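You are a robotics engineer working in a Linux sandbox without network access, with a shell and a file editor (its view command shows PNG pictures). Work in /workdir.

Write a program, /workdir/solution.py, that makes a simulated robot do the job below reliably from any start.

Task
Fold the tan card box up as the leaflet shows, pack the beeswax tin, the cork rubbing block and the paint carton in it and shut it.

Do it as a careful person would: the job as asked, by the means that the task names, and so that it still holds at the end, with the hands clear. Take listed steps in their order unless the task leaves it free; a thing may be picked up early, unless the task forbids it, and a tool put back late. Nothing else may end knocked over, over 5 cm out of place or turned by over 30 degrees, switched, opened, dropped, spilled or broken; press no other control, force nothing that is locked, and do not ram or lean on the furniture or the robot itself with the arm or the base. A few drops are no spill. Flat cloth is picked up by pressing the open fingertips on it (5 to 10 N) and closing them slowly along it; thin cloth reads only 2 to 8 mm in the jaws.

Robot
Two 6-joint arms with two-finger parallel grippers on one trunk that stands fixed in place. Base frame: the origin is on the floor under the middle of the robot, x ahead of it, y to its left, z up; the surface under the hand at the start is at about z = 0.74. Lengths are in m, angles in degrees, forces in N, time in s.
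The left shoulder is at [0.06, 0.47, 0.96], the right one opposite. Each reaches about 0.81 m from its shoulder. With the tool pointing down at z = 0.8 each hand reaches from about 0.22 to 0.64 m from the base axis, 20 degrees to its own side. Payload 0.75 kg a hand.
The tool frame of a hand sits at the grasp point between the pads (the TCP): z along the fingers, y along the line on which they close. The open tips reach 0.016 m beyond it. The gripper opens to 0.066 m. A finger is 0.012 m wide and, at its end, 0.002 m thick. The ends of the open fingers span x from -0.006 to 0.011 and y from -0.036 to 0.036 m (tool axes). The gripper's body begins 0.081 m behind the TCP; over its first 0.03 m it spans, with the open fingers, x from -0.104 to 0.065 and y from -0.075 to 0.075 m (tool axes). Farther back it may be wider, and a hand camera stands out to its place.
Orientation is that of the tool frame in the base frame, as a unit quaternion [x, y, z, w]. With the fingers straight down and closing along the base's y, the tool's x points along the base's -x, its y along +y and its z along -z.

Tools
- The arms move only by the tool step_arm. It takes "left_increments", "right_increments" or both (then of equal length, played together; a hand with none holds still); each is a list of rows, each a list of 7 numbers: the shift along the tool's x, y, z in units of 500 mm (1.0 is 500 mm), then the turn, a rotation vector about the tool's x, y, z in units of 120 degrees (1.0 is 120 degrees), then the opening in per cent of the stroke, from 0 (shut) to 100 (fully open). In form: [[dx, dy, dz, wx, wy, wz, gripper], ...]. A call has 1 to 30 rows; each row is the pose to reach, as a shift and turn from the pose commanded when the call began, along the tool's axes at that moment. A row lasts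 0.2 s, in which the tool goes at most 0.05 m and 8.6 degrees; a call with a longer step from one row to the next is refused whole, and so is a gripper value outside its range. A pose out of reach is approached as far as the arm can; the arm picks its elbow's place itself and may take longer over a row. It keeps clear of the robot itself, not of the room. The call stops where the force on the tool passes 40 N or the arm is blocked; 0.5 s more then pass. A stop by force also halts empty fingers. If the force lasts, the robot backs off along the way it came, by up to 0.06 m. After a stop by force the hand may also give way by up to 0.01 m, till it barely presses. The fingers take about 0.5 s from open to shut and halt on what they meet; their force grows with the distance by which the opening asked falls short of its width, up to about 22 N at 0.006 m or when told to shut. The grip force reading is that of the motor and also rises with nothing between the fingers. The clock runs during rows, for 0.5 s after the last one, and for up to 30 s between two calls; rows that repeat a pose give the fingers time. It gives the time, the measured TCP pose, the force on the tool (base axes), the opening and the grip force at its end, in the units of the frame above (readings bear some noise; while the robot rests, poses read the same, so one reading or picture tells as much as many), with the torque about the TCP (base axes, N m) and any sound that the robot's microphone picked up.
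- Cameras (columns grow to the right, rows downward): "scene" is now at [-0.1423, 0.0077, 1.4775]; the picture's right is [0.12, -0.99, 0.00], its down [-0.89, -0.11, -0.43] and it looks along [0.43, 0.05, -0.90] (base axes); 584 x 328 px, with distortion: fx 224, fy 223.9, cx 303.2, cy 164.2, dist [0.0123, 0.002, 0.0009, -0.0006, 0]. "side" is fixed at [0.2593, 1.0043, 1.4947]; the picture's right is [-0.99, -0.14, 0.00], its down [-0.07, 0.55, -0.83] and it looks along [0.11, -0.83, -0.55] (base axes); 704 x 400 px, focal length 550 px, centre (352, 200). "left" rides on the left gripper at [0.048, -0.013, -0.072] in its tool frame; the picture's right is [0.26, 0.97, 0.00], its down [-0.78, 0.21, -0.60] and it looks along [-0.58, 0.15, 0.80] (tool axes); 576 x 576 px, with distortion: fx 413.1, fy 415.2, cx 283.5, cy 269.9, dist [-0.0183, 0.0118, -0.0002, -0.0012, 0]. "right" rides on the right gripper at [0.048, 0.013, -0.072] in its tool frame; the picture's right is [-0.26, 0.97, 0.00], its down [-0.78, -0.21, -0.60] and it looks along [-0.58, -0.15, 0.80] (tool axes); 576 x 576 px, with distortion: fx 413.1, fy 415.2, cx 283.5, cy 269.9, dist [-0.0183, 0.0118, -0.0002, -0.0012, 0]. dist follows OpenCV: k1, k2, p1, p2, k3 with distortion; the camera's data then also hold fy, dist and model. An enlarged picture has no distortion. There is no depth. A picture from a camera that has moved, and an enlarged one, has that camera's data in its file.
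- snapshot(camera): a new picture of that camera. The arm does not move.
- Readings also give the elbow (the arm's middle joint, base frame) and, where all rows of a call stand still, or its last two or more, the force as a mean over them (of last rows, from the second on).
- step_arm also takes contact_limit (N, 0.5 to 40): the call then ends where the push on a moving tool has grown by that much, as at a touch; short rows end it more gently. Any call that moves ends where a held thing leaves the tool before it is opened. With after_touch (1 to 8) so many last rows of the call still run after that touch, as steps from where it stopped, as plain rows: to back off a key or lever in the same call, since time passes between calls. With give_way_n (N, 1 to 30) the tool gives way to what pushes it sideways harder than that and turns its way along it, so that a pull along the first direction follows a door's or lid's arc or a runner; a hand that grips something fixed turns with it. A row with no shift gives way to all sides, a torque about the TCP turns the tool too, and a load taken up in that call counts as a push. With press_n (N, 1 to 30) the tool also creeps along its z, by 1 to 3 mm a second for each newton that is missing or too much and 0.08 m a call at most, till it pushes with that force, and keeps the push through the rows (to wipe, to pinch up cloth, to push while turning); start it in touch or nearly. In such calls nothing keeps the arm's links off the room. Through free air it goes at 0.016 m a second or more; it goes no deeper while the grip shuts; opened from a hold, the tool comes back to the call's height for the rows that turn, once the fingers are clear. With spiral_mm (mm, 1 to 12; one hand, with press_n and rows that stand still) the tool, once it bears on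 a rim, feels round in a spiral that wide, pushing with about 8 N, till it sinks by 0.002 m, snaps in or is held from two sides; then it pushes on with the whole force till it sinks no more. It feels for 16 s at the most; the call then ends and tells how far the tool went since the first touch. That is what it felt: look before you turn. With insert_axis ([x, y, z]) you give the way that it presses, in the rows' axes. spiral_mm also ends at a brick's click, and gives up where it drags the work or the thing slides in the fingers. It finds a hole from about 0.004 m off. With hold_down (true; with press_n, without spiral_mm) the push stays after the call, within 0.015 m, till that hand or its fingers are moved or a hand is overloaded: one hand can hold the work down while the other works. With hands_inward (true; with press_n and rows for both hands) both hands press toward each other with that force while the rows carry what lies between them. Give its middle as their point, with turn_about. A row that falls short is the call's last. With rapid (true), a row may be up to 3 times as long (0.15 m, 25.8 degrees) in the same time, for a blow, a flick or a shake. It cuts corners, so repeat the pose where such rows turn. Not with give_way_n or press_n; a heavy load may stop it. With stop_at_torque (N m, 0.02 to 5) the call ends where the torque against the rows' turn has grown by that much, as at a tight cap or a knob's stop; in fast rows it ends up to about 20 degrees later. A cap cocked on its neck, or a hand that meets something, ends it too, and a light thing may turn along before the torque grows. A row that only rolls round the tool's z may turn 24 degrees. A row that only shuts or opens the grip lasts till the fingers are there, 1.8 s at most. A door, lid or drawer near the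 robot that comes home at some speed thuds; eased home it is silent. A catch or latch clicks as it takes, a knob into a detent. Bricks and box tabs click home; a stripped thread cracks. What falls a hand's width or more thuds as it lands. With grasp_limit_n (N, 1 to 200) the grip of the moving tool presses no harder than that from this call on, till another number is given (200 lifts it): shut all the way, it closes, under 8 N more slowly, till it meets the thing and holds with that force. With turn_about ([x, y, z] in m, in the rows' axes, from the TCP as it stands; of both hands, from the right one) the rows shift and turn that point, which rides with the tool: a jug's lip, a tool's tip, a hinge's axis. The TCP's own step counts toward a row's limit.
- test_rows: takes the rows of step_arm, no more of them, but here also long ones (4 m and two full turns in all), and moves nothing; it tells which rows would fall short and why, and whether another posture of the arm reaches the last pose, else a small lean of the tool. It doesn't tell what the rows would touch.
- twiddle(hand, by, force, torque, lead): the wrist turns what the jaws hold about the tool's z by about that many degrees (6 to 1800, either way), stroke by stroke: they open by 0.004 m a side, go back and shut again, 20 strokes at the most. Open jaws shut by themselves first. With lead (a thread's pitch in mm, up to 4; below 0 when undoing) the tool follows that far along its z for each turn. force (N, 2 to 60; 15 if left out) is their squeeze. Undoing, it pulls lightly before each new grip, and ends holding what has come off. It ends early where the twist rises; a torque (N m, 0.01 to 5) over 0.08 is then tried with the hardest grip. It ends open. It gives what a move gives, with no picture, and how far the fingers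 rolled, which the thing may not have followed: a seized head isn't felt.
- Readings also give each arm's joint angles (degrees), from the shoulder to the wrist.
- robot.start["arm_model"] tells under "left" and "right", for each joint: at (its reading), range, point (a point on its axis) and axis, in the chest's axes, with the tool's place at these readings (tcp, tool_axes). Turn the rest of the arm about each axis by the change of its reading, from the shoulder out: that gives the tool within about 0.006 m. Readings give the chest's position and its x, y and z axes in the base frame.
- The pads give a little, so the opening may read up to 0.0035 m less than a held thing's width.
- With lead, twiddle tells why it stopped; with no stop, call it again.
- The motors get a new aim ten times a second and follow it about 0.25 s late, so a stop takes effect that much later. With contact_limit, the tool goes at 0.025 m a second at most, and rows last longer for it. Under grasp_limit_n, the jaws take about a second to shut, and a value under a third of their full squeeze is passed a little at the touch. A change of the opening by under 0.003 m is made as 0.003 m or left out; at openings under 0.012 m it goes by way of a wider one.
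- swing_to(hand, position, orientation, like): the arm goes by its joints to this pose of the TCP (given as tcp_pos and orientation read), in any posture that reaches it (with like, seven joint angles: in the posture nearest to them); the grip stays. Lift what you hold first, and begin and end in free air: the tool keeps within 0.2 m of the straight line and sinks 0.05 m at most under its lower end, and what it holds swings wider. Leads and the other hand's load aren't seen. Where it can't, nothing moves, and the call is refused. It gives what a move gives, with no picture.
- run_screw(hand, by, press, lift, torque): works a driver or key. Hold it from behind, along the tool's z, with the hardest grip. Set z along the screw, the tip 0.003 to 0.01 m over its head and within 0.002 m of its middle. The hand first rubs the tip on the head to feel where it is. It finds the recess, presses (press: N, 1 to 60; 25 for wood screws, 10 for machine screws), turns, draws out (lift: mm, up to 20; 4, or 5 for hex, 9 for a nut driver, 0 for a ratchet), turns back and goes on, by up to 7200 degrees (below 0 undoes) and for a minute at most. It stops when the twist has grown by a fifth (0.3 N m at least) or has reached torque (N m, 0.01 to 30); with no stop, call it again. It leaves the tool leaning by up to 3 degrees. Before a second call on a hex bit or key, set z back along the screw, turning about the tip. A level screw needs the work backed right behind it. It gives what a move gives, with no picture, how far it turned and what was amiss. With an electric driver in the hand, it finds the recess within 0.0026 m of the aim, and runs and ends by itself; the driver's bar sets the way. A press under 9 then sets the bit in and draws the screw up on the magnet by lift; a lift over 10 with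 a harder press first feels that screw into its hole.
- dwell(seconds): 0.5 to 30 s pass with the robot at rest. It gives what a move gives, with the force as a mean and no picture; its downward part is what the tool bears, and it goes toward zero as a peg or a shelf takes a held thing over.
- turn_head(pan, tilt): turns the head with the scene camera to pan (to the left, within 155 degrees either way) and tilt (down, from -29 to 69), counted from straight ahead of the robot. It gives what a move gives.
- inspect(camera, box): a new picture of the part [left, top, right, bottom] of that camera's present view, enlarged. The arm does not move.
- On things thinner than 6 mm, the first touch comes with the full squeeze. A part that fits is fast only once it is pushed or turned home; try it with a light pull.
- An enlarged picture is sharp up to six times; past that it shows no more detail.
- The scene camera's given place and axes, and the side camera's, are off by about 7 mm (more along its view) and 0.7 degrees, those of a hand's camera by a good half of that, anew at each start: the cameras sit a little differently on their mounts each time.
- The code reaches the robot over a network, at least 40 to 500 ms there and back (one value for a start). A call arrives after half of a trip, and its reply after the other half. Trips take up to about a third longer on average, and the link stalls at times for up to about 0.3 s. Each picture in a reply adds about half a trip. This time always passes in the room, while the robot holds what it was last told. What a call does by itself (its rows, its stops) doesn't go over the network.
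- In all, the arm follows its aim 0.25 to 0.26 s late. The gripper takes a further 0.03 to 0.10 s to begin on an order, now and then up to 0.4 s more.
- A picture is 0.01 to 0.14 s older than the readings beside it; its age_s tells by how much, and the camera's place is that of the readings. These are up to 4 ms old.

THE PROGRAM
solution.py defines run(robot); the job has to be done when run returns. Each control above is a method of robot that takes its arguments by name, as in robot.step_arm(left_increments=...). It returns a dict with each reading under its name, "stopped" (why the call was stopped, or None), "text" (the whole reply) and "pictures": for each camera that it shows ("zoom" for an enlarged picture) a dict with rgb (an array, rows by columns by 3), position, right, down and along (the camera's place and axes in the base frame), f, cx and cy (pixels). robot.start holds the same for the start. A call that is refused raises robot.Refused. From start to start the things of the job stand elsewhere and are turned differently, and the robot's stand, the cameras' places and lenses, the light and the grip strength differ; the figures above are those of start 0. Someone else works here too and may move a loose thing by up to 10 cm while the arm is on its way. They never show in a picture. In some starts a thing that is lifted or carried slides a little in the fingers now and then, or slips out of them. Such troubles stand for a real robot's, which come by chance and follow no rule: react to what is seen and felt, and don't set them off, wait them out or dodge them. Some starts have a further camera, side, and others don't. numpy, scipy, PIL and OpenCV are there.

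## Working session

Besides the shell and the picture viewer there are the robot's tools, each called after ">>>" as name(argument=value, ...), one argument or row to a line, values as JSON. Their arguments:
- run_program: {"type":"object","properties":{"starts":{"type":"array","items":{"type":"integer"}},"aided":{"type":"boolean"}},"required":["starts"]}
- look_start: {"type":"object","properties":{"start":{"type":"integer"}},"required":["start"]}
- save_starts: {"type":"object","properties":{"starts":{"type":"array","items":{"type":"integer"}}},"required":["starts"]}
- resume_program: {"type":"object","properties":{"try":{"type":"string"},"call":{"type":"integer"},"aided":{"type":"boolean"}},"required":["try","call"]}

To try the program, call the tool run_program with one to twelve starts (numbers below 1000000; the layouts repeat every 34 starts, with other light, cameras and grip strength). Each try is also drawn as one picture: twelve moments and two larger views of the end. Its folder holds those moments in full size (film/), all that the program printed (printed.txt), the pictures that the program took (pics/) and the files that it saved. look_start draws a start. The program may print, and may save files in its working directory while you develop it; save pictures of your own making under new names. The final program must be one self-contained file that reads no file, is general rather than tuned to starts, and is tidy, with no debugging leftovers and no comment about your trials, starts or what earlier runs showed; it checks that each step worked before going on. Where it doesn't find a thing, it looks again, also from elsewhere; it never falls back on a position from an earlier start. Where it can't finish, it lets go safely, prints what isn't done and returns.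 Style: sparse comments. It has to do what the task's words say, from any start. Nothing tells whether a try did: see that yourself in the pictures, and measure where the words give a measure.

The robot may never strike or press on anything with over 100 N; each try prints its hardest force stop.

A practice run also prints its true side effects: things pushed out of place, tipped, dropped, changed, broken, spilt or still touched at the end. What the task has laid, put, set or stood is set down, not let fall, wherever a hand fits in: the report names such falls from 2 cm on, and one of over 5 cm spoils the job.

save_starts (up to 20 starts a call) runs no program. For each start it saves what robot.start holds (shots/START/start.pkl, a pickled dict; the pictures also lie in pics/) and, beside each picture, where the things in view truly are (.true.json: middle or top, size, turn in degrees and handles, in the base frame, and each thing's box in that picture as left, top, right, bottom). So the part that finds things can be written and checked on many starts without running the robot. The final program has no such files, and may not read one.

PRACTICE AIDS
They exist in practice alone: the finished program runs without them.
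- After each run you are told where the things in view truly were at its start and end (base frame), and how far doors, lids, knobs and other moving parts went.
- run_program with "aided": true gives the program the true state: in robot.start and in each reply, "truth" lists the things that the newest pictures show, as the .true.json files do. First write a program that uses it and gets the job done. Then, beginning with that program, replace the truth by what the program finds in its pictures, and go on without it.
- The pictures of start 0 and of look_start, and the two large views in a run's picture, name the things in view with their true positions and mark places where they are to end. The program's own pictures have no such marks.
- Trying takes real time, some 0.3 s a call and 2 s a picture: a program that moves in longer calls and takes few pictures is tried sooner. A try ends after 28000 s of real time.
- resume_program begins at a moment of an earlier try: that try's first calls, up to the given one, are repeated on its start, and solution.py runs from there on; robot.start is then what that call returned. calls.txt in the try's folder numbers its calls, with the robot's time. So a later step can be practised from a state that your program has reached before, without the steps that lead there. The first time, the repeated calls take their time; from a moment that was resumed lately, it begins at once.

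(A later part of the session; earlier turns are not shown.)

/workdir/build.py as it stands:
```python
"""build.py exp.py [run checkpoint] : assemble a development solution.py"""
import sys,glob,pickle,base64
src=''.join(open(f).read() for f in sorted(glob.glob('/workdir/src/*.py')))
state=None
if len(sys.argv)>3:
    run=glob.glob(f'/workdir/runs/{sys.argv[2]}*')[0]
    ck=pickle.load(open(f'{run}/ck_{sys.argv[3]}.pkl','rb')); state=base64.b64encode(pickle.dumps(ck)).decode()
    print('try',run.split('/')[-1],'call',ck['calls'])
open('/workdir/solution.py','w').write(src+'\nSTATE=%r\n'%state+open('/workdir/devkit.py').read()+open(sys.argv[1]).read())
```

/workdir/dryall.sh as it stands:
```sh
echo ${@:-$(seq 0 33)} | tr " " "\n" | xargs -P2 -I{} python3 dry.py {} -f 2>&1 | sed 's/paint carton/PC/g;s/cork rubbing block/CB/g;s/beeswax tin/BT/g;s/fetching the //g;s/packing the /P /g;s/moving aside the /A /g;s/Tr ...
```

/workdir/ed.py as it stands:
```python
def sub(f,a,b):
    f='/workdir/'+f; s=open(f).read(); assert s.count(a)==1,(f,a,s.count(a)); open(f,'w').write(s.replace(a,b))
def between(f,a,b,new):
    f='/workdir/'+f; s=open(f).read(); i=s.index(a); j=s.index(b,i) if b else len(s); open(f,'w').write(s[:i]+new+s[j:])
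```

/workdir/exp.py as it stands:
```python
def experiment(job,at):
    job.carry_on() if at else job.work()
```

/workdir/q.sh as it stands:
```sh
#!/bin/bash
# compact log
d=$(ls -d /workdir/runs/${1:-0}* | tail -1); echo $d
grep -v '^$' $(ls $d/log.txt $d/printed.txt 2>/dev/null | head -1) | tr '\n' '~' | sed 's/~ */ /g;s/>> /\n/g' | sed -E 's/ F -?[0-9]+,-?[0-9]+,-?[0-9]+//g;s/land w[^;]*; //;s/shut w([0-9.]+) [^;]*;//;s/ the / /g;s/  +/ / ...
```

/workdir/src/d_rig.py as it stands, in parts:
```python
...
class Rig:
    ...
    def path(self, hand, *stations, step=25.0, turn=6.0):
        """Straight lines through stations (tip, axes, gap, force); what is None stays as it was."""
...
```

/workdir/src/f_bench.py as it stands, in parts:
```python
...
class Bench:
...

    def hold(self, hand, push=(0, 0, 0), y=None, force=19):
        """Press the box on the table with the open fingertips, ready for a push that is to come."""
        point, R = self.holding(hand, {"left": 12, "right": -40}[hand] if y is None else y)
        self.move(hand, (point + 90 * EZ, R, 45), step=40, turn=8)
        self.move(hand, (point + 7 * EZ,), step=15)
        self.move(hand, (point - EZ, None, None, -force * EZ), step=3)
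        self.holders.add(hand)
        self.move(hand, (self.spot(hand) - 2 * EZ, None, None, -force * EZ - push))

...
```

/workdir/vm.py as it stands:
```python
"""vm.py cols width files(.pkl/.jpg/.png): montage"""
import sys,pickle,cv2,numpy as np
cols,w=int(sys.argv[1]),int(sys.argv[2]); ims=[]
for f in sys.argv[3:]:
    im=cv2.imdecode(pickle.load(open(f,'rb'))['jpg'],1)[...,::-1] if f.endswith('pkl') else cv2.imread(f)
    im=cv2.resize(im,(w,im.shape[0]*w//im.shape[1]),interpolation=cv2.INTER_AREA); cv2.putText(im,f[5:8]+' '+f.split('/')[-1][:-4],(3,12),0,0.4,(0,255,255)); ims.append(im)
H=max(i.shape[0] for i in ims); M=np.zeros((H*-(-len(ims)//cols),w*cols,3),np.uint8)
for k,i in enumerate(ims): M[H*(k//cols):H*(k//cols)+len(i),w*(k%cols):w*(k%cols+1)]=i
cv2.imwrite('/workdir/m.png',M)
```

```bash
cd /workdir && cat > /tmp/e.py <<'E'
import sys; sys.path.insert(0,'/workdir')
from ed import sub
sub('src/f_bench.py','''y=None, force=19):
        """Press the box on the table with the open fingertips, ready for a push that is to come."""
''','''y=None, force=None):
        """Press the box on the table with the open fingertips, ready for a push that is to come."""
        force = force or (15 if self.trouble else 19)
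''')
E
python3 /tmp/e.py; python3 build.py exp.py && bash dryall.sh 0 9
```

```text
9 E | oving the box to fold it': 2,'seating the front wall': 2}
0 E | E | oving the box to fold it': 2,'seating the front wall': 2}
```

>>> run_program(
  starts=[1029,1035,1036,1037,1038,1039],
  aided=true,
)

```text
start 1029: the program ran to its end; ended at 1193 s after 560 calls; force stops 0; side effects: none; picture: runs/106_start1029/film.png
truly, at the start (base frame, m): tan card box middle [0.294, 0.06, 0.741], turned -167.0 degrees; beeswax tin middle [0.588, -0.172, 0.75], turned -162.0 degrees; tan card box inside top [0.295, 0.058, 0.743], turned -167.0 degrees; cork rubbing block middle [0.576, 0.127, 0.75], turned 93.0 degrees; paint carton middle [0.467, 0.292, 0.75], turned -164.0 degrees; tan card box front wall middle [0.269, 0.168, 0.741], turned to -0.0 degrees (shut 90.0, open 0.0); tan card box wall top middle [0.263, 0.196, 0.741], turned to -0.0 degrees (shut 90.0, open 0.0); tan card box back wall middle [0.319, -0.049, 0.741], turned to -0.0 degrees (shut 90.0, open 0.0); tan card box left front ear middle [0.382, 0.196, 0.741], turned to -0.0 degrees (shut 90.0, open 0.0); tan card box right back ear middle [0.206, -0.074, 0.741], turned to 0.0 degrees (shut 90.0, open 0.0); tan card box inner wall middle [0.257, 0.222, 0.741], turned to -0.0 degrees (shut 90.0, open 0.0); tan card box lid middle [0.343, -0.152, 0.741], turned to 0.0 degrees (shut 90.0, open 0.0); tan card box right lid wing middle [0.241, -0.179, 0.741], turned to 0.0 degrees (shut 90.0, open 0.0); tan card box left side middle [0.408, 0.086, 0.741], turned to 0.0 degrees (shut 90.0, open 0.0); tan card box right front ear middle [0.156, 0.143, 0.741], turned to -0.0 degrees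 (shut 90.0, open 0.0); tan card box right side middle [0.181, 0.034, 0.741], turned to 0.0 degrees (shut 90.0, open 0.0)
truly, at the end (base frame, m): tan card box middle [0.323, 0.008, 0.741], turned 179.0 degrees; beeswax tin middle [0.278, 0.008, 0.753], turned 159.0 degrees; tan card box inside top [0.323, 0.007, 0.743], turned 179.0 degrees; cork rubbing block middle [0.36, -0.026, 0.753], turned 179.0 degrees; paint carton middle [0.361, 0.036, 0.753], turned 179.0 degrees; tapered walnut key middle [0.532, 0.411, 0.757], turned -90.0 degrees; tapered walnut key middle [0.532, 0.453, 0.757], turned -90.0 degrees; tapered walnut key middle [0.532, 0.495, 0.757], turned -90.0 degrees; pin rest middle [0.532, 0.495, 0.747], turned -90.0 degrees; walnut treadle bar middle [0.532, 0.537, 0.756], turned -90.0 degrees; brass pivot pin middle [0.529, 0.579, 0.756], turned -90.0 degrees; tan card box wall top middle [0.325, 0.092, 0.791], turned to 83.5 degrees (shut 90.0, open 0.0); tan card box front wall middle [0.325, 0.095, 0.766], turned to 89.4 degrees (shut 90.0, open 0.0); tan card box inner wall middle [0.325, 0.088, 0.767], turned to 95.6 degrees (shut 90.0, open 0.0); tan card box right front ear middle [0.263, 0.093, 0.766], turned to 89.6 degrees (shut 90.0, open 0.0); tan card box lid flap middle [0.325, 0.084, 0.773], turned to 87.8 degrees (shut 90.0, open 0.0)
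truly, parts that move: tan card box front wall turns from 90 (shut) to 0 (open) degrees: -0 at the start, -0.2 to 90.6 on the way, 89.4 at the end; tan card box wall top turns from 90 (shut) to 0 (open) degrees: -0 at the start, -0 to 97.4 on the way, 83.5 at the end; tan card box back wall turns from 90 (shut) to 0 (open) degrees: -0 at the start, -0.3 to 90.7 on the way, 90.5 at the end; tan card box left front ear turns from 90 (shut) to 0 (open) degrees: -0 at the start, -45.9 to 143 on the way, 89.6 at the end; tan card box right back ear turns from 90 (shut) to 0 (open) degrees: 0 at the start, -28.9 to 147.3 on the way, 94.3 at the end; tan card box inner wall turns from 90 (shut) to 0 (open) degrees: -0 at the start, -0 to 111.9 on the way, 95.6 at the end; tan card box lid turns from 90 (shut) to 0 (open) degrees: 0 at the start, -1.7 to 91.8 on the way, 91.7 at the end; tan card box right lid wing turns from 90 (shut) to 0 (open) degrees: 0 at the start, 0 to 149.4 on the way, 88.9 at the end
Trouble in packing the paint carton: stopped in row 6 (left hand): the held thing left the tool; the commanded pose is now the 
DONE
{'moving the box to fold it': 5, 'packing the paint carton': 2} box=323,8,-1 RFE=90 FW=89 WT=84 IW=96 FL=88

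start 1035: the program ran to its end; ended at 1091 s after 572 calls; force stops 0; side effects: none; picture: runs/106_start1035/film.png
truly, at the start (base frame, m): tan card box middle [0.373, 0.022, 0.741], turned -170.0 degrees; beeswax tin middle [0.556, -0.092, 0.75], turned -113.0 degrees; tan card box inside top [0.373, 0.02, 0.743], turned -170.0 degrees; cork rubbing block middle [0.475, 0.252, 0.75], turned 169.0 degrees; paint carton middle [0.548, 0.064, 0.75], turned 111.0 degrees; tan card box inner wall middle [0.343, 0.186, 0.741], turned to -0.0 degrees (shut 90.0, open 0.0); tan card box wall top middle [0.348, 0.159, 0.741], turned to -0.0 degrees (shut 90.0, open 0.0); tan card box front wall middle [0.353, 0.131, 0.741], turned to -0.0 degrees (shut 90.0, open 0.0); tan card box left front ear middle [0.467, 0.153, 0.741], turned to -0.0 degrees (shut 90.0, open 0.0); tan card box right front ear middle [0.239, 0.112, 0.741], turned to -0.0 degrees (shut 90.0, open 0.0); tan card box right back ear middle [0.278, -0.108, 0.741], turned to 0.0 degrees (shut 90.0, open 0.0); tan card box left side middle [0.487, 0.042, 0.741], turned to 0.0 degrees (shut 90.0, open 0.0); tan card box right side middle [0.258, 0.001, 0.741], turned to 0.0 degrees (shut 90.0, open 0.0); tan card box right lid wing middle [0.307, -0.214, 0.741], turned to 0.0 degrees (shut 90.0, open 0.0); tan card box back wall middle [0.392, -0.088, 0.741], turned to -0.0 degrees (shut 90.0, open 0.0); tan card box lid middle [0.411, -0.192, 0.741], turned to 0.0 degrees (shut 90.0, open 0.0)
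truly, at the end (base frame, m): tan card box middle [0.334, 0.012, 0.741], turned -180.0 degrees; beeswax tin middle [0.29, 0.01, 0.753], turned -171.0 degrees; tan card box inside top [0.334, 0.01, 0.743], turned -180.0 degrees; cork rubbing block middle [0.37, -0.02, 0.753], turned -180.0 degrees; paint carton middle [0.368, 0.04, 0.753], turned -180.0 degrees; tapered walnut key middle [0.532, 0.411, 0.757], turned -90.0 degrees; tapered walnut key middle [0.532, 0.453, 0.757], turned -90.0 degrees; tapered walnut key middle [0.532, 0.495, 0.757], turned -90.0 degrees; pin rest middle [0.532, 0.495, 0.747], turned -90.0 degrees; walnut treadle bar middle [0.532, 0.537, 0.756], turned -90.0 degrees; brass pivot pin middle [0.529, 0.579, 0.756], turned -90.0 degrees; tan card box wall top middle [0.333, 0.095, 0.791], turned to 84.1 degrees (shut 90.0, open 0.0); tan card box front wall middle [0.333, 0.098, 0.766], turned to 89.4 degrees (shut 90.0, open 0.0); tan card box lid flap middle [0.333, 0.087, 0.774], turned to 88.1 degrees (shut 90.0, open 0.0); tan card box inner wall middle [0.333, 0.091, 0.767], turned to 95.0 degrees (shut 90.0, open 0.0); tan card box right front ear middle [0.271, 0.095, 0.766], turned to 89.6 degrees (shut 90.0, open 0.0)
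truly, parts that move: tan card box inner wall turns from 90 (shut) to 0 (open) degrees: -0 at the start, -0 to 110 on the way, 95 at the end; tan card box wall top turns from 90 (shut) to 0 (open) degrees: -0 at the start, -0 to 97.4 on the way, 84.1 at the end; tan card box front wall turns from 90 (shut) to 0 (open) degrees: -0 at the start, -0.2 to 90.6 on the way, 89.4 at the end; tan card box left front ear turns from 90 (shut) to 0 (open) degrees: -0 at the start, -33.9 to 146.5 on the way, 89.6 at the end; tan card box right front ear turns from 90 (shut) to 0 (open) degrees: -0 at the start, -48.3 to 145 on the way, 89.6 at the end; tan card box right back ear turns from 90 (shut) to 0 (open) degrees: 0 at the start, -48.3 to 146.3 on the way, 111 at the end; tan card box left side turns from 90 (shut) to 0 (open) degrees: 0 at the start, 0 to 148.1 on the way, 89.5 at the end; tan card box right side turns from 90 (shut) to 0 (open) degrees: 0 at the start, 0 to 151.7 on the way, 89.7 at the end
Trouble in moving aside the paint carton: the paint carton isn't where it was
DONE
{'moving aside the paint carton': 2, 'moving the box to fold it': 2, 'lifting the near side': 2, 'lifting the near wing': 2, 'fetching the paint carton': 2} box=334,12,0 RFE=90 FW=89 WT=84 IW=95 FL=88

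start 1036: the program ran to its end; ended at 1066 s after 534 calls; force stops 0; side effects: none; picture: runs/106_start1036/film.png
truly, at the start (base frame, m): tan card box middle [0.336, -0.095, 0.741], turned -179.0 degrees; beeswax tin middle [0.524, -0.339, 0.75], turned 95.0 degrees; tan card box inside top [0.336, -0.096, 0.743], turned -179.0 degrees; cork rubbing block middle [0.53, -0.12, 0.75], turned -95.0 degrees; paint carton middle [0.579, 0.116, 0.75], turned 10.0 degrees; tan card box inner wall middle [0.335, 0.072, 0.741], turned to -0.0 degrees (shut 90.0, open 0.0); tan card box wall top middle [0.335, 0.045, 0.741], turned to -0.0 degrees (shut 90.0, open 0.0); tan card box front wall middle [0.335, 0.017, 0.741], turned to -0.0 degrees (shut 90.0, open 0.0); tan card box left lid wing middle [0.444, -0.314, 0.741], turned to 0.0 degrees (shut 90.0, open 0.0); tan card box left front ear middle [0.451, 0.019, 0.741], turned to -0.0 degrees (shut 90.0, open 0.0); tan card box lid middle [0.338, -0.312, 0.741], turned to 0.0 degrees (shut 90.0, open 0.0); tan card box lid flap middle [0.339, -0.413, 0.741], turned to 0.0 degrees (shut 90.0, open 0.0); tan card box right front ear middle [0.219, 0.017, 0.741], turned to -0.0 degrees (shut 90.0, open 0.0); tan card box left back ear middle [0.453, -0.204, 0.741], turned to 0.0 degrees (shut 90.0, open 0.0); tan card box back wall middle [0.337, -0.206, 0.741], turned to -0.0 degrees (shut 90.0, open 0.0); tan card box left side middle [0.452, -0.094, 0.741], turned to 0.0 degrees (shut 90.0, open 0.0)
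truly, at the end (base frame, m): tan card box middle [0.329, 0.014, 0.741], turned -179.0 degrees; beeswax tin middle [0.287, 0.012, 0.753], turned -23.0 degrees; tan card box inside top [0.329, 0.013, 0.743], turned -179.0 degrees; cork rubbing block middle [0.363, -0.021, 0.753], turned -179.0 degrees; paint carton middle [0.362, 0.04, 0.753], turned 0.0 degrees; tapered walnut key middle [0.532, 0.395, 0.757], turned -90.0 degrees; brass pivot pin middle [0.529, 0.479, 0.756], turned -90.0 degrees; tapered walnut key middle [0.532, 0.353, 0.757], turned -90.0 degrees; walnut treadle bar middle [0.532, 0.437, 0.756], turned -90.0 degrees; pin rest middle [0.532, 0.395, 0.747], turned -90.0 degrees; tapered walnut key middle [0.532, 0.311, 0.757], turned -90.0 degrees; tan card box wall top middle [0.328, 0.098, 0.791], turned to 88.6 degrees (shut 90.0, open 0.0); tan card box front wall middle [0.328, 0.101, 0.766], turned to 89.4 degrees (shut 90.0, open 0.0); tan card box lid flap middle [0.328, 0.089, 0.773], turned to 87.8 degrees (shut 90.0, open 0.0); tan card box inner wall middle [0.328, 0.094, 0.767], turned to 90.6 degrees (shut 90.0, open 0.0); tan card box right front ear middle [0.266, 0.097, 0.766], turned to 89.6 degrees (shut 90.0, open 0.0)
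truly, parts that move: tan card box inner wall turns from 90 (shut) to 0 (open) degrees: -0 at the start, -0 to 109.6 on the way, 90.6 at the end; tan card box wall top turns from 90 (shut) to 0 (open) degrees: -0 at the start, -0 to 97.4 on the way, 88.6 at the end; tan card box front wall turns from 90 (shut) to 0 (open) degrees: -0 at the start, -0.2 to 90.6 on the way, 89.4 at the end; tan card box left lid wing turns from 90 (shut) to 0 (open) degrees: 0 at the start, 0 to 162.6 on the way, 96.7 at the end; tan card box left front ear turns from 90 (shut) to 0 (open) degrees: -0 at the start, -27.9 to 147.6 on the way, 89.6 at the end; tan card box lid turns from 90 (shut) to 0 (open) degrees: 0 at the start, -2.7 to 91.8 on the way, 91.7 at the end; tan card box lid flap turns from 90 (shut) to 0 (open) degrees: 0 at the start, 0 to 129.4 on the way, 87.8 at the end; tan card box right front ear turns from 90 (shut) to 0 (open) degrees: -0 at the start, -40.1 to 142.5 on the way, 89.6 at the end
DONE
{'moving the box to fold it': 2} box=329,14,1 RFE=90 FW=89 WT=89 IW=91 FL=88

start 1037: the program ran to its end; ended at 1318 s after 588 calls; force stops 0; side effects: none; picture: runs/106_start1037/film.png
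truly, at the start (base frame, m): tan card box middle [0.343, 0.082, 0.741], turned 166.0 degrees; beeswax tin middle [0.568, 0.099, 0.75], turned -76.0 degrees; tan card box inside top [0.343, 0.081, 0.743], turned 166.0 degrees; cork rubbing block middle [0.527, -0.024, 0.75], turned 134.0 degrees; paint carton middle [0.572, 0.252, 0.75], turned -176.0 degrees; tapered walnut key middle [0.532, 0.411, 0.757], turned -90.0 degrees; tapered walnut key middle [0.532, 0.453, 0.757], turned -90.0 degrees; tan card box back wall middle [0.316, -0.026, 0.741], turned to -0.0 degrees (shut 90.0, open 0.0); tan card box lid middle [0.289, -0.128, 0.741], turned to 0.0 degrees (shut 90.0, open 0.0); tapered walnut key middle [0.532, 0.495, 0.757], turned -90.0 degrees; tan card box right back ear middle [0.203, 0.004, 0.741], turned to 0.0 degrees (shut 90.0, open 0.0); tan card box right lid wing middle [0.186, -0.105, 0.741], turned to 0.0 degrees (shut 90.0, open 0.0); pin rest middle [0.532, 0.495, 0.747], turned -90.0 degrees; walnut treadle bar middle [0.532, 0.537, 0.756], turned -90.0 degrees; tan card box left lid wing middle [0.391, -0.158, 0.741], turned to 0.0 degrees (shut 90.0, open 0.0); tan card box inner wall middle [0.385, 0.243, 0.741], turned to -0.0 degrees (shut 90.0, open 0.0)
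truly, at the end (base frame, m): tan card box middle [0.325, 0.009, 0.741], turned 179.0 degrees; beeswax tin middle [0.28, 0.009, 0.753], turned -34.0 degrees; tan card box inside top [0.325, 0.007, 0.743], turned 179.0 degrees; cork rubbing block middle [0.357, -0.024, 0.753], turned 179.0 degrees; paint carton middle [0.358, 0.036, 0.753], turned 180.0 degrees; tapered walnut key middle [0.532, 0.411, 0.757], turned -90.0 degrees; tapered walnut key middle [0.532, 0.453, 0.757], turned -90.0 degrees; tapered walnut key middle [0.532, 0.495, 0.757], turned -90.0 degrees; pin rest middle [0.532, 0.495, 0.747], turned -90.0 degrees; walnut treadle bar middle [0.532, 0.537, 0.756], turned -90.0 degrees; brass pivot pin middle [0.529, 0.579, 0.756], turned -90.0 degrees; tan card box wall top middle [0.326, 0.093, 0.791], turned to 85.9 degrees (shut 90.0, open 0.0); tan card box front wall middle [0.326, 0.096, 0.766], turned to 89.4 degrees (shut 90.0, open 0.0); tan card box lid flap middle [0.326, 0.084, 0.774], turned to 88.2 degrees (shut 90.0, open 0.0); tan card box inner wall middle [0.326, 0.089, 0.767], turned to 93.3 degrees (shut 90.0, open 0.0); tan card box left front ear middle [0.389, 0.092, 0.766], turned to 89.6 degrees (shut 90.0, open 0.0)
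truly, parts that move: tan card box back wall turns from 90 (shut) to 0 (open) degrees: -0 at the start, -0.2 to 90.5 on the way, 90.5 at the end; tan card box lid turns from 90 (shut) to 0 (open) degrees: 0 at the start, -2.7 to 91.8 on the way, 91.2 at the end; tan card box right back ear turns from 90 (shut) to 0 (open) degrees: 0 at the start, -48.9 to 145 on the way, 90 at the end; tan card box right lid wing turns from 90 (shut) to 0 (open) degrees: 0 at the start, 0 to 151 on the way, 89.9 at the end; tan card box left lid wing turns from 90 (shut) to 0 (open) degrees: 0 at the start, 0 to 160.1 on the way, 95.4 at the end; tan card box inner wall turns from 90 (shut) to 0 (open) degrees: -0 at the start, -0 to 110.7 on the way, 93.3 at the end; tan card box lid flap turns from 90 (shut) to 0 (open) degrees: 0 at the start, 0 to 132.5 on the way, 88.2 at the end; tan card box right front ear turns from 90 (shut) to 0 (open) degrees: -0 at the start, -48.9 to 146.9 on the way, 89.6 at the end
DONE
{'moving aside the cork rubbing block': 2, 'moving the box to fold it': 3, 'lifting the near side': 2, 'lifting the near wing': 2} box=325,9,-1 RFE=90 FW=89 WT=86 IW=93 FL=88

start 1038: the program ran to its end; ended at 1078 s after 553 calls; force stops 0; side effects: none; picture: runs/106_start1038/film.png
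truly, at the start (base frame, m): tan card box middle [0.349, 0.051, 0.741], turned -178.0 degrees; beeswax tin middle [0.538, -0.079, 0.75], turned 145.0 degrees; tan card box inside top [0.349, 0.05, 0.743], turned -178.0 degrees; cork rubbing block middle [0.534, -0.255, 0.75], turned -75.0 degrees; paint carton middle [0.546, 0.095, 0.75], turned -78.0 degrees; tan card box lid middle [0.358, -0.166, 0.741], turned to 0.0 degrees (shut 90.0, open 0.0); tan card box left lid wing middle [0.464, -0.164, 0.741], turned to 0.0 degrees (shut 90.0, open 0.0); tan card box back wall middle [0.353, -0.06, 0.741], turned to -0.0 degrees (shut 90.0, open 0.0); tan card box lid flap middle [0.362, -0.267, 0.741], turned to 0.0 degrees (shut 90.0, open 0.0); tan card box left back ear middle [0.469, -0.054, 0.741], turned to 0.0 degrees (shut 90.0, open 0.0); tan card box right lid wing middle [0.252, -0.173, 0.741], turned to 0.0 degrees (shut 90.0, open 0.0); tan card box right back ear middle [0.237, -0.064, 0.741], turned to 0.0 degrees (shut 90.0, open 0.0); tan card box left side middle [0.465, 0.056, 0.741], turned to 0.0 degrees (shut 90.0, open 0.0); tan card box right side middle [0.233, 0.047, 0.741], turned to 0.0 degrees (shut 90.0, open 0.0); tan card box right front ear middle [0.228, 0.159, 0.741], turned to -0.0 degrees (shut 90.0, open 0.0); tan card box front wall middle [0.344, 0.163, 0.741], turned to -0.0 degrees (shut 90.0, open 0.0)
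truly, at the end (base frame, m): tan card box middle [0.328, 0.013, 0.741], turned -179.0 degrees; beeswax tin middle [0.283, 0.011, 0.753], turned 104.0 degrees; tan card box inside top [0.328, 0.011, 0.743], turned -179.0 degrees; cork rubbing block middle [0.363, -0.024, 0.753], turned -179.0 degrees; paint carton middle [0.363, 0.04, 0.753], turned 2.0 degrees; tapered walnut key middle [0.532, 0.403, 0.757], turned -90.0 degrees; tapered walnut key middle [0.532, 0.361, 0.757], turned -90.0 degrees; tapered walnut key middle [0.532, 0.445, 0.757], turned -90.0 degrees; pin rest middle [0.532, 0.445, 0.747], turned -90.0 degrees; walnut treadle bar middle [0.532, 0.487, 0.756], turned -90.0 degrees; brass pivot pin middle [0.529, 0.529, 0.756], turned -90.0 degrees; tan card box wall top middle [0.327, 0.096, 0.791], turned to 84.6 degrees (shut 90.0, open 0.0); tan card box front wall middle [0.327, 0.099, 0.766], turned to 89.4 degrees (shut 90.0, open 0.0); tan card box inner wall middle [0.327, 0.092, 0.767], turned to 94.5 degrees (shut 90.0, open 0.0); tan card box lid flap middle [0.327, 0.088, 0.773], turned to 87.8 degrees (shut 90.0, open 0.0); tan card box right front ear middle [0.264, 0.095, 0.766], turned to 89.6 degrees (shut 90.0, open 0.0)
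truly, parts that move: tan card box lid turns from 90 (shut) to 0 (open) degrees: 0 at the start, -1.9 to 91.8 on the way, 91.7 at the end; tan card box left lid wing turns from 90 (shut) to 0 (open) degrees: 0 at the start, 0 to 166 on the way, 98.9 at the end; tan card box back wall turns from 90 (shut) to 0 (open) degrees: -0 at the start, -0.6 to 90.5 on the way, 90.5 at the end; tan card box lid flap turns from 90 (shut) to 0 (open) degrees: 0 at the start, 0 to 132.1 on the way, 87.8 at the end; tan card box left back ear turns from 90 (shut) to 0 (open) degrees: 0 at the start, -24.4 to 153.1 on the way, 90.4 at the end; tan card box right lid wing turns from 90 (shut) to 0 (open) degrees: 0 at the start, 0 to 152.3 on the way, 90.7 at the end; tan card box right back ear turns from 90 (shut) to 0 (open) degrees: 0 at the start, -35.4 to 144.9 on the way, 90 at the end; tan card box left side turns from 90 (shut) to 0 (open) degrees: 0 at the start, 0 to 145 on the way, 89.5 at the end
DONE
{'moving the box to fold it': 2} box=328,13,1 RFE=90 FW=89 WT=85 IW=94 FL=88

start 1039: the program ran to its end; ended at 1193 s after 554 calls; force stops 0; side effects: none; picture: runs/106_start1039/film.png
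truly, at the start (base frame, m): tan card box middle [0.331, -0.159, 0.741], turned -161.0 degrees; beeswax tin middle [0.581, -0.205, 0.75], turned -69.0 degrees; tan card box inside top [0.332, -0.16, 0.743], turned -161.0 degrees; cork rubbing block middle [0.577, -0.08, 0.75], turned -28.0 degrees; paint carton middle [0.521, 0.067, 0.75], turned 107.0 degrees; tan card box lid middle [0.404, -0.364, 0.741], turned to 0.0 degrees (shut 90.0, open 0.0); tan card box inner wall middle [0.276, -0.002, 0.741], turned to -0.0 degrees (shut 90.0, open 0.0); tan card box left lid wing middle [0.505, -0.331, 0.741], turned to 0.0 degrees (shut 90.0, open 0.0); tan card box back wall middle [0.368, -0.264, 0.741], turned to -0.0 degrees (shut 90.0, open 0.0); tan card box wall top middle [0.285, -0.027, 0.741], turned to -0.0 degrees (shut 90.0, open 0.0); tan card box left back ear middle [0.478, -0.224, 0.741], turned to 0.0 degrees (shut 90.0, open 0.0); tan card box front wall middle [0.294, -0.054, 0.741], turned to -0.0 degrees (shut 90.0, open 0.0); tan card box lid flap middle [0.437, -0.459, 0.741], turned to 0.0 degrees (shut 90.0, open 0.0); tan card box left front ear middle [0.403, -0.014, 0.741], turned to -0.0 degrees (shut 90.0, open 0.0); tan card box right lid wing middle [0.305, -0.402, 0.741], turned to 0.0 degrees (shut 90.0, open 0.0); tan card box right back ear middle [0.259, -0.302, 0.741], turned to 0.0 degrees (shut 90.0, open 0.0)
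truly, at the end (base frame, m): tan card box middle [0.335, 0.017, 0.741], turned -177.0 degrees; beeswax tin middle [0.291, 0.016, 0.753], turned -144.0 degrees; tan card box inside top [0.335, 0.015, 0.743], turned -177.0 degrees; cork rubbing block middle [0.372, -0.014, 0.753], turned 3.0 degrees; paint carton middle [0.368, 0.049, 0.753], turned -177.0 degrees; tapered walnut key middle [0.532, 0.395, 0.757], turned -90.0 degrees; tapered walnut key middle [0.532, 0.353, 0.757], turned -90.0 degrees; brass pivot pin middle [0.529, 0.479, 0.756], turned -90.0 degrees; walnut treadle bar middle [0.532, 0.437, 0.756], turned -90.0 degrees; pin rest middle [0.532, 0.395, 0.747], turned -90.0 degrees; tapered walnut key middle [0.532, 0.311, 0.757], turned -90.0 degrees; tan card box wall top middle [0.331, 0.1, 0.791], turned to 84.4 degrees (shut 90.0, open 0.0); tan card box front wall middle [0.331, 0.104, 0.766], turned to 89.4 degrees (shut 90.0, open 0.0); tan card box inner wall middle [0.331, 0.097, 0.767], turned to 94.8 degrees (shut 90.0, open 0.0); tan card box lid flap middle [0.331, 0.092, 0.773], turned to 87.8 degrees (shut 90.0, open 0.0); tan card box left front ear middle [0.393, 0.103, 0.766], turned to 89.6 degrees (shut 90.0, open 0.0)
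truly, parts that move: tan card box lid turns from 90 (shut) to 0 (open) degrees: 0 at the start, -2 to 91.8 on the way, 91.7 at the end; tan card box inner wall turns from 90 (shut) to 0 (open) degrees: -0 at the start, -0 to 109.4 on the way, 94.8 at the end; tan card box left lid wing turns from 90 (shut) to 0 (open) degrees: 0 at the start, 0 to 157.9 on the way, 93.6 at the end; tan card box back wall turns from 90 (shut) to 0 (open) degrees: -0 at the start, -0.6 to 90.5 on the way, 87.3 at the end; tan card box wall top turns from 90 (shut) to 0 (open) degrees: -0 at the start, -0 to 97.8 on the way, 84.4 at the end; tan card box left back ear turns from 90 (shut) to 0 (open) degrees: 0 at the start, -27.9 to 149.7 on the way, 89.2 at the end; tan card box front wall turns from 90 (shut) to 0 (open) degrees: -0 at the start, -0.2 to 90.6 on the way, 89.4 at the end; tan card box lid flap turns from 90 (shut) to 0 (open) degrees: 0 at the start, 0 to 129.4 on the way, 87.8 at the end
DONE
{'moving the box to fold it': 3, 'lifting the near side': 2} box=335,17,3 LFE=90 FW=89 WT=84 IW=95 FL=88
```

```bash
cd /workdir; ./q.sh 106_start1029 330 | grep -n -A1 Trouble; ./q.sh 106_start1035 330 | grep -n -A1 Trouble; for s in 1029 1035 1036 1037 1038 1039; do ./q.sh 106_start$s 400 | grep "^shutting"; done; ./q.sh 106_start1035 300 | grep "back ear"
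```

```text
28:packing PC gripped g14 m -1,-1,-1 w41 Trouble in packing PC: stopped in row 6 (left hand): held thing left tool; commanded pose is now (swing left [ 3.1 -0.1 3. ]) (swing right [2.2 0.4 1. ]) = (325,6,-1.0) #440 
29-packing PC gripped g15 m -1,0,-1 w41 over m -1,2,-2 w41 down m 1,0,7 w41 = (326,5,-1.0) #461 
3:moving aside PC slide PC left (16, 136, 0) [36.0, 36.0] 64 pain (558,112,-68.0) 0.79 e[-7. -6.] Trouble in moving aside PC: PC isn't where it was = (369,22,10.3) #42 
4-moving aside PC slide PC left (8, 32, 0) [36.0, 26.0] 64 gripped g14 m 0,-1,0 w41 skimmed m -1,1,0 w42 = (369,22,10.3) #53 
shutting lid sight 66 [ 1.2 0.5 -2. ] stands m 0,1,3 w11 RFE=91 FW=91 WT=84 lifted m 3,-3,1 w2 FW=90 LID=13 FL=63 let go m 2,3,0 w31 LID=-1 FL=71 under m 5,-5,2 w0 FW=91 LID=-2 stood m 4,2,3 w0 LBE=90 RBE=90 BW=90 LID=2 lid64 m 1,0,-2 w0 FW=90 BW=91 LID=64 lid62 m -2,1,-3 w0 RFE=90 FW=89 BW=90 LID=63 FL=77 lid61 m -2,0,-2 w0 LID=61 FL=90 lid67 m -1,-1,-3 w0 FW=90 LID=67 FL=97 lid73 m -1,-2,-3 w0 L
shutting lid sight 58 [ 4.1 1.1 -1.3] stands m 0,1,2 w11 LFE=91 FW=91 lifted m 2,-2,1 w2 FW=90 LID=23 FL=61 let go m -2,2,-2 w30 LID=8 FL=70 under m 1,1,0 w0 stood m 3,1,6 w0 LBE=91 RBE=91 FW=91 BW=91 LID=11 lid64 m 0,-1,-2 w0 BW=90 LID=65 LW=95 lid62 m 0,2,-2 w0 LFE=90 FW=89 LID=64 FL=79 lid61 m 0,0,-2 w0 BW=88 LID=65 FL=90 lid67 m 0,-1,-2 w0 FW=90 LID=68 FL=99 lid73 m -1,-1,-4 w0 LID=75 FL=103 l
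shutting lid sight 81 [ 3.2 0.4 -2. ] stands m -2,0,2 w10 lifted m 1,-3,0 w2 WT=84 IW=95 LID=14 FL=63 let go m -1,0,-4 w31 LID=-1 FL=70 under m 2,-6,-1 w0 LFE=91 FW=91 WT=85 IW=94 LID=-3 stood m 0,1,-2 w0 RFE=91 RBE=89 WT=88 IW=92 BW=86 LID=1 lid64 m -1,-1,-5 w0 LFE=90 RFE=90 FW=90 IW=91 BW=90 LID=65 lid62 m -1,0,-4 w0 FW=89 WT=89 IW=90 LID=64 FL=80 lid61 m -1,0,-5 w0 BW=89 FL=93 lid67 m 0,-1,-3 w
shutting lid sight 54 [ 0.3 0.4 -2. ] stands m -1,1,2 w10 LFE=91 FW=90 IW=95 lifted m 0,-4,0 w2 LID=14 FL=66 let go m -2,-1,-2 w30 LID=-1 FL=70 under m 2,-6,-2 w0 RFE=91 FW=91 LID=-3 FL=72 stood m -1,0,-1 w0 LBE=90 RBE=90 WT=85 IW=94 BW=90 LID=1 lid64 m -2,-3,-5 w0 LID=64 FL=74 lid62 m -3,-1,-6 w0 LFE=90 RFE=90 FW=89 WT=86 IW=93 LID=63 FL=81 lid61 m -3,-2,-4 w0 LID=62 FL=93 lid67 m -2,-3,-4 w0 LID
shutting lid sight 91 [ 2. 1. -0.6] stands m -1,1,2 w11 FW=90 lifted m 3,-4,0 w3 LID=14 FL=64 let go m 1,1,-1 w31 WT=84 LID=-1 FL=69 under m 4,-3,1 w0 LID=-2 stood m 2,1,-1 w0 LFE=91 RFE=91 RBE=90 FW=91 BW=88 LID=1 lid64 m 2,-1,-3 w0 FW=90 IW=95 BW=90 LID=64 FL=71 lid62 m 0,1,-2 w0 LFE=90 RFE=90 LID=62 FL=75 lid61 m 0,0,0 w0 FW=89 LID=60 FL=90 lid67 m 0,-2,-2 w0 LID=66 FL=100 lid73 m 0,-2,-5 w0 FW
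shutting lid sight 79 [ 5.9 -0.6 -0.1] stands m -4,5,-10 w12 FW=90 lifted m 3,-4,0 w2 LID=14 FL=66 let go m -1,0,-4 w30 LID=-1 FL=71 under m 1,-4,-1 w0 LFE=91 LID=-2 stood m -1,-1,-1 w0 LBE=89 RBE=89 BW=83 LID=2 lid64 m 0,-3,-5 w0 LFE=90 BW=90 LID=64 lid62 m -1,-1,-7 w0 lid61 m -1,-1,-5 w0 LID=62 FL=84 lid67 m 0,-2,-4 w0 LID=68 FL=93 lid73 m 0,-2,-3 w0 LID=73 FL=98 lid79 m -1,-3,-6 w0 LID=81 FL=99
folding near side held m 2,-1,-1 w66 RS=152 RFE=-48 RBE=-48 = (400,43,0.9) near side 90(90) near front ear -24(-24) near back ear -26(-24) RFE=-24 #132 
folding far side held m 1,-2,2 w66 LS=148 LFE=-34 LBE=-34 = (372,46,1.3) far side 91(88) far front ear -14(-16) far back ear -16(-16) #183 
folding near back ear sight 99 [ 0.6 -0. -6.7] held m 2,0,0 w11 RBE=146 IW=95 BW=0 = (372,35,2.0) near side 90(90) near back ear 90(87) #302 
folding far back ear sight 103 [ 1.2 -0.3 -1.5] held m 1,0,-2 w13 LBE=149 RBE=87 = (373,35,2.0) far side 91(89) far back ear 90(89) #318 
```

View /workdir/runs/106_start1039/film.png

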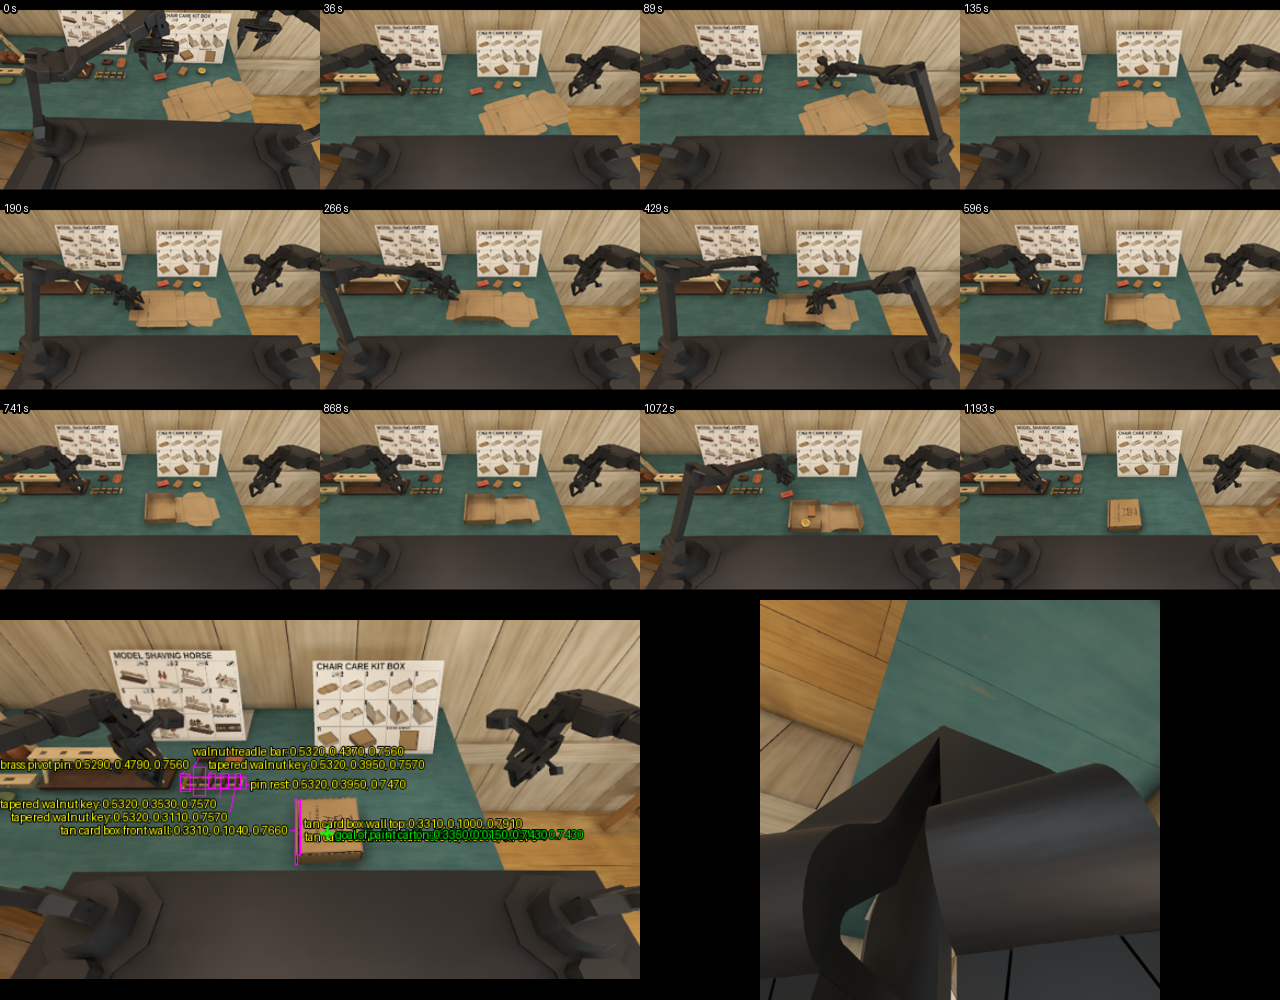

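```bash
cd /workdir && ls *.png | head -30; ls -S runs/001*/pics runs/002*/pics 2>/dev/null | head -30
```

```text
m.png
m1.png
m7.png
rect_raw.png
```

```bash
cd /workdir && ls runs | head -8; find runs/00[1-3]* runs/*1_start0 -name "*zoom.png" 2>/dev/null | head -20
```

```text
003_start4
004_start4
005_start4
006_start1
006_start4
007_start4
008_start4
009_start4
runs/003_start4/pics/004_zoom.png
runs/003_start4/pics/008_zoom.png
runs/003_start4/pics/005_zoom.png
runs/003_start4/pics/007_zoom.png
runs/003_start4/pics/001_zoom.png
runs/003_start4/pics/006_zoom.png
runs/003_start4/pics/003_zoom.png
runs/003_start4/pics/002_zoom.png
runs/071_start0/pics/436_zoom.png
runs/071_start0/pics/441_zoom.png
```

```bash
cd /workdir && cp solution.py /tmp/sol_dev.py && cat > solution.py <<'E'
import numpy as np, cv2
def run(robot):
    robot.turn_head(pan=-10, tilt=40)
    p=robot.snapshot(camera='scene')['pictures']['scene']; cv2.imwrite('s.png',p['rgb'][...,::-1])
    P=np.array([0.70,-0.10,0.86])-p['position']; u=p['cx']+p['f']*(P@p['right'])/(P@p['along']); v=p['cy']+p['f']*(P@p['down'])/(P@p['along'])
    z=robot.inspect(camera='scene',box=[int(u-75),int(v-42),int(u+75),int(v+42)])['pictures']['zoom']; cv2.imwrite('z.png',z['rgb'][...,::-1])
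E
python3 vm.py 4 300 runs/003_start4/pics/00[1-8]_zoom.png
```

```text
(no output)
```

View /workdir/m.png

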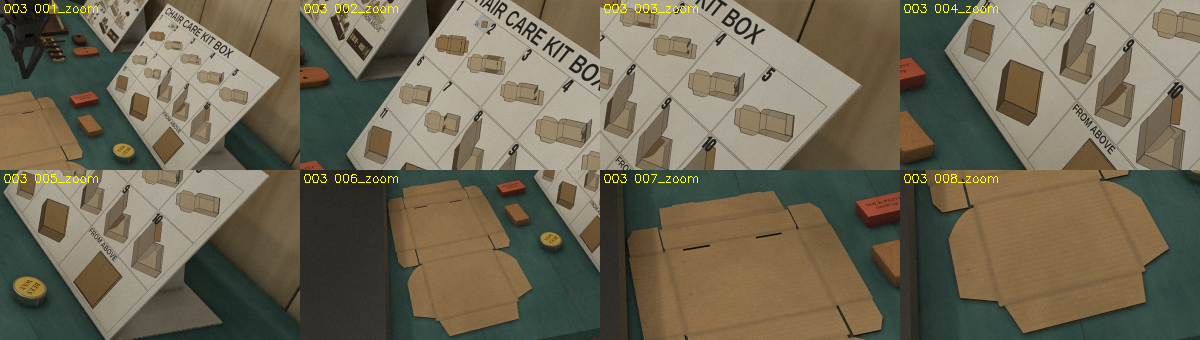

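```bash
cd /workdir && cp /tmp/sol_dev.py solution.py; python3 vm.py 2 640 runs/003_start4/pics/00[2-5]_zoom.png
```

```text
(no output)
```

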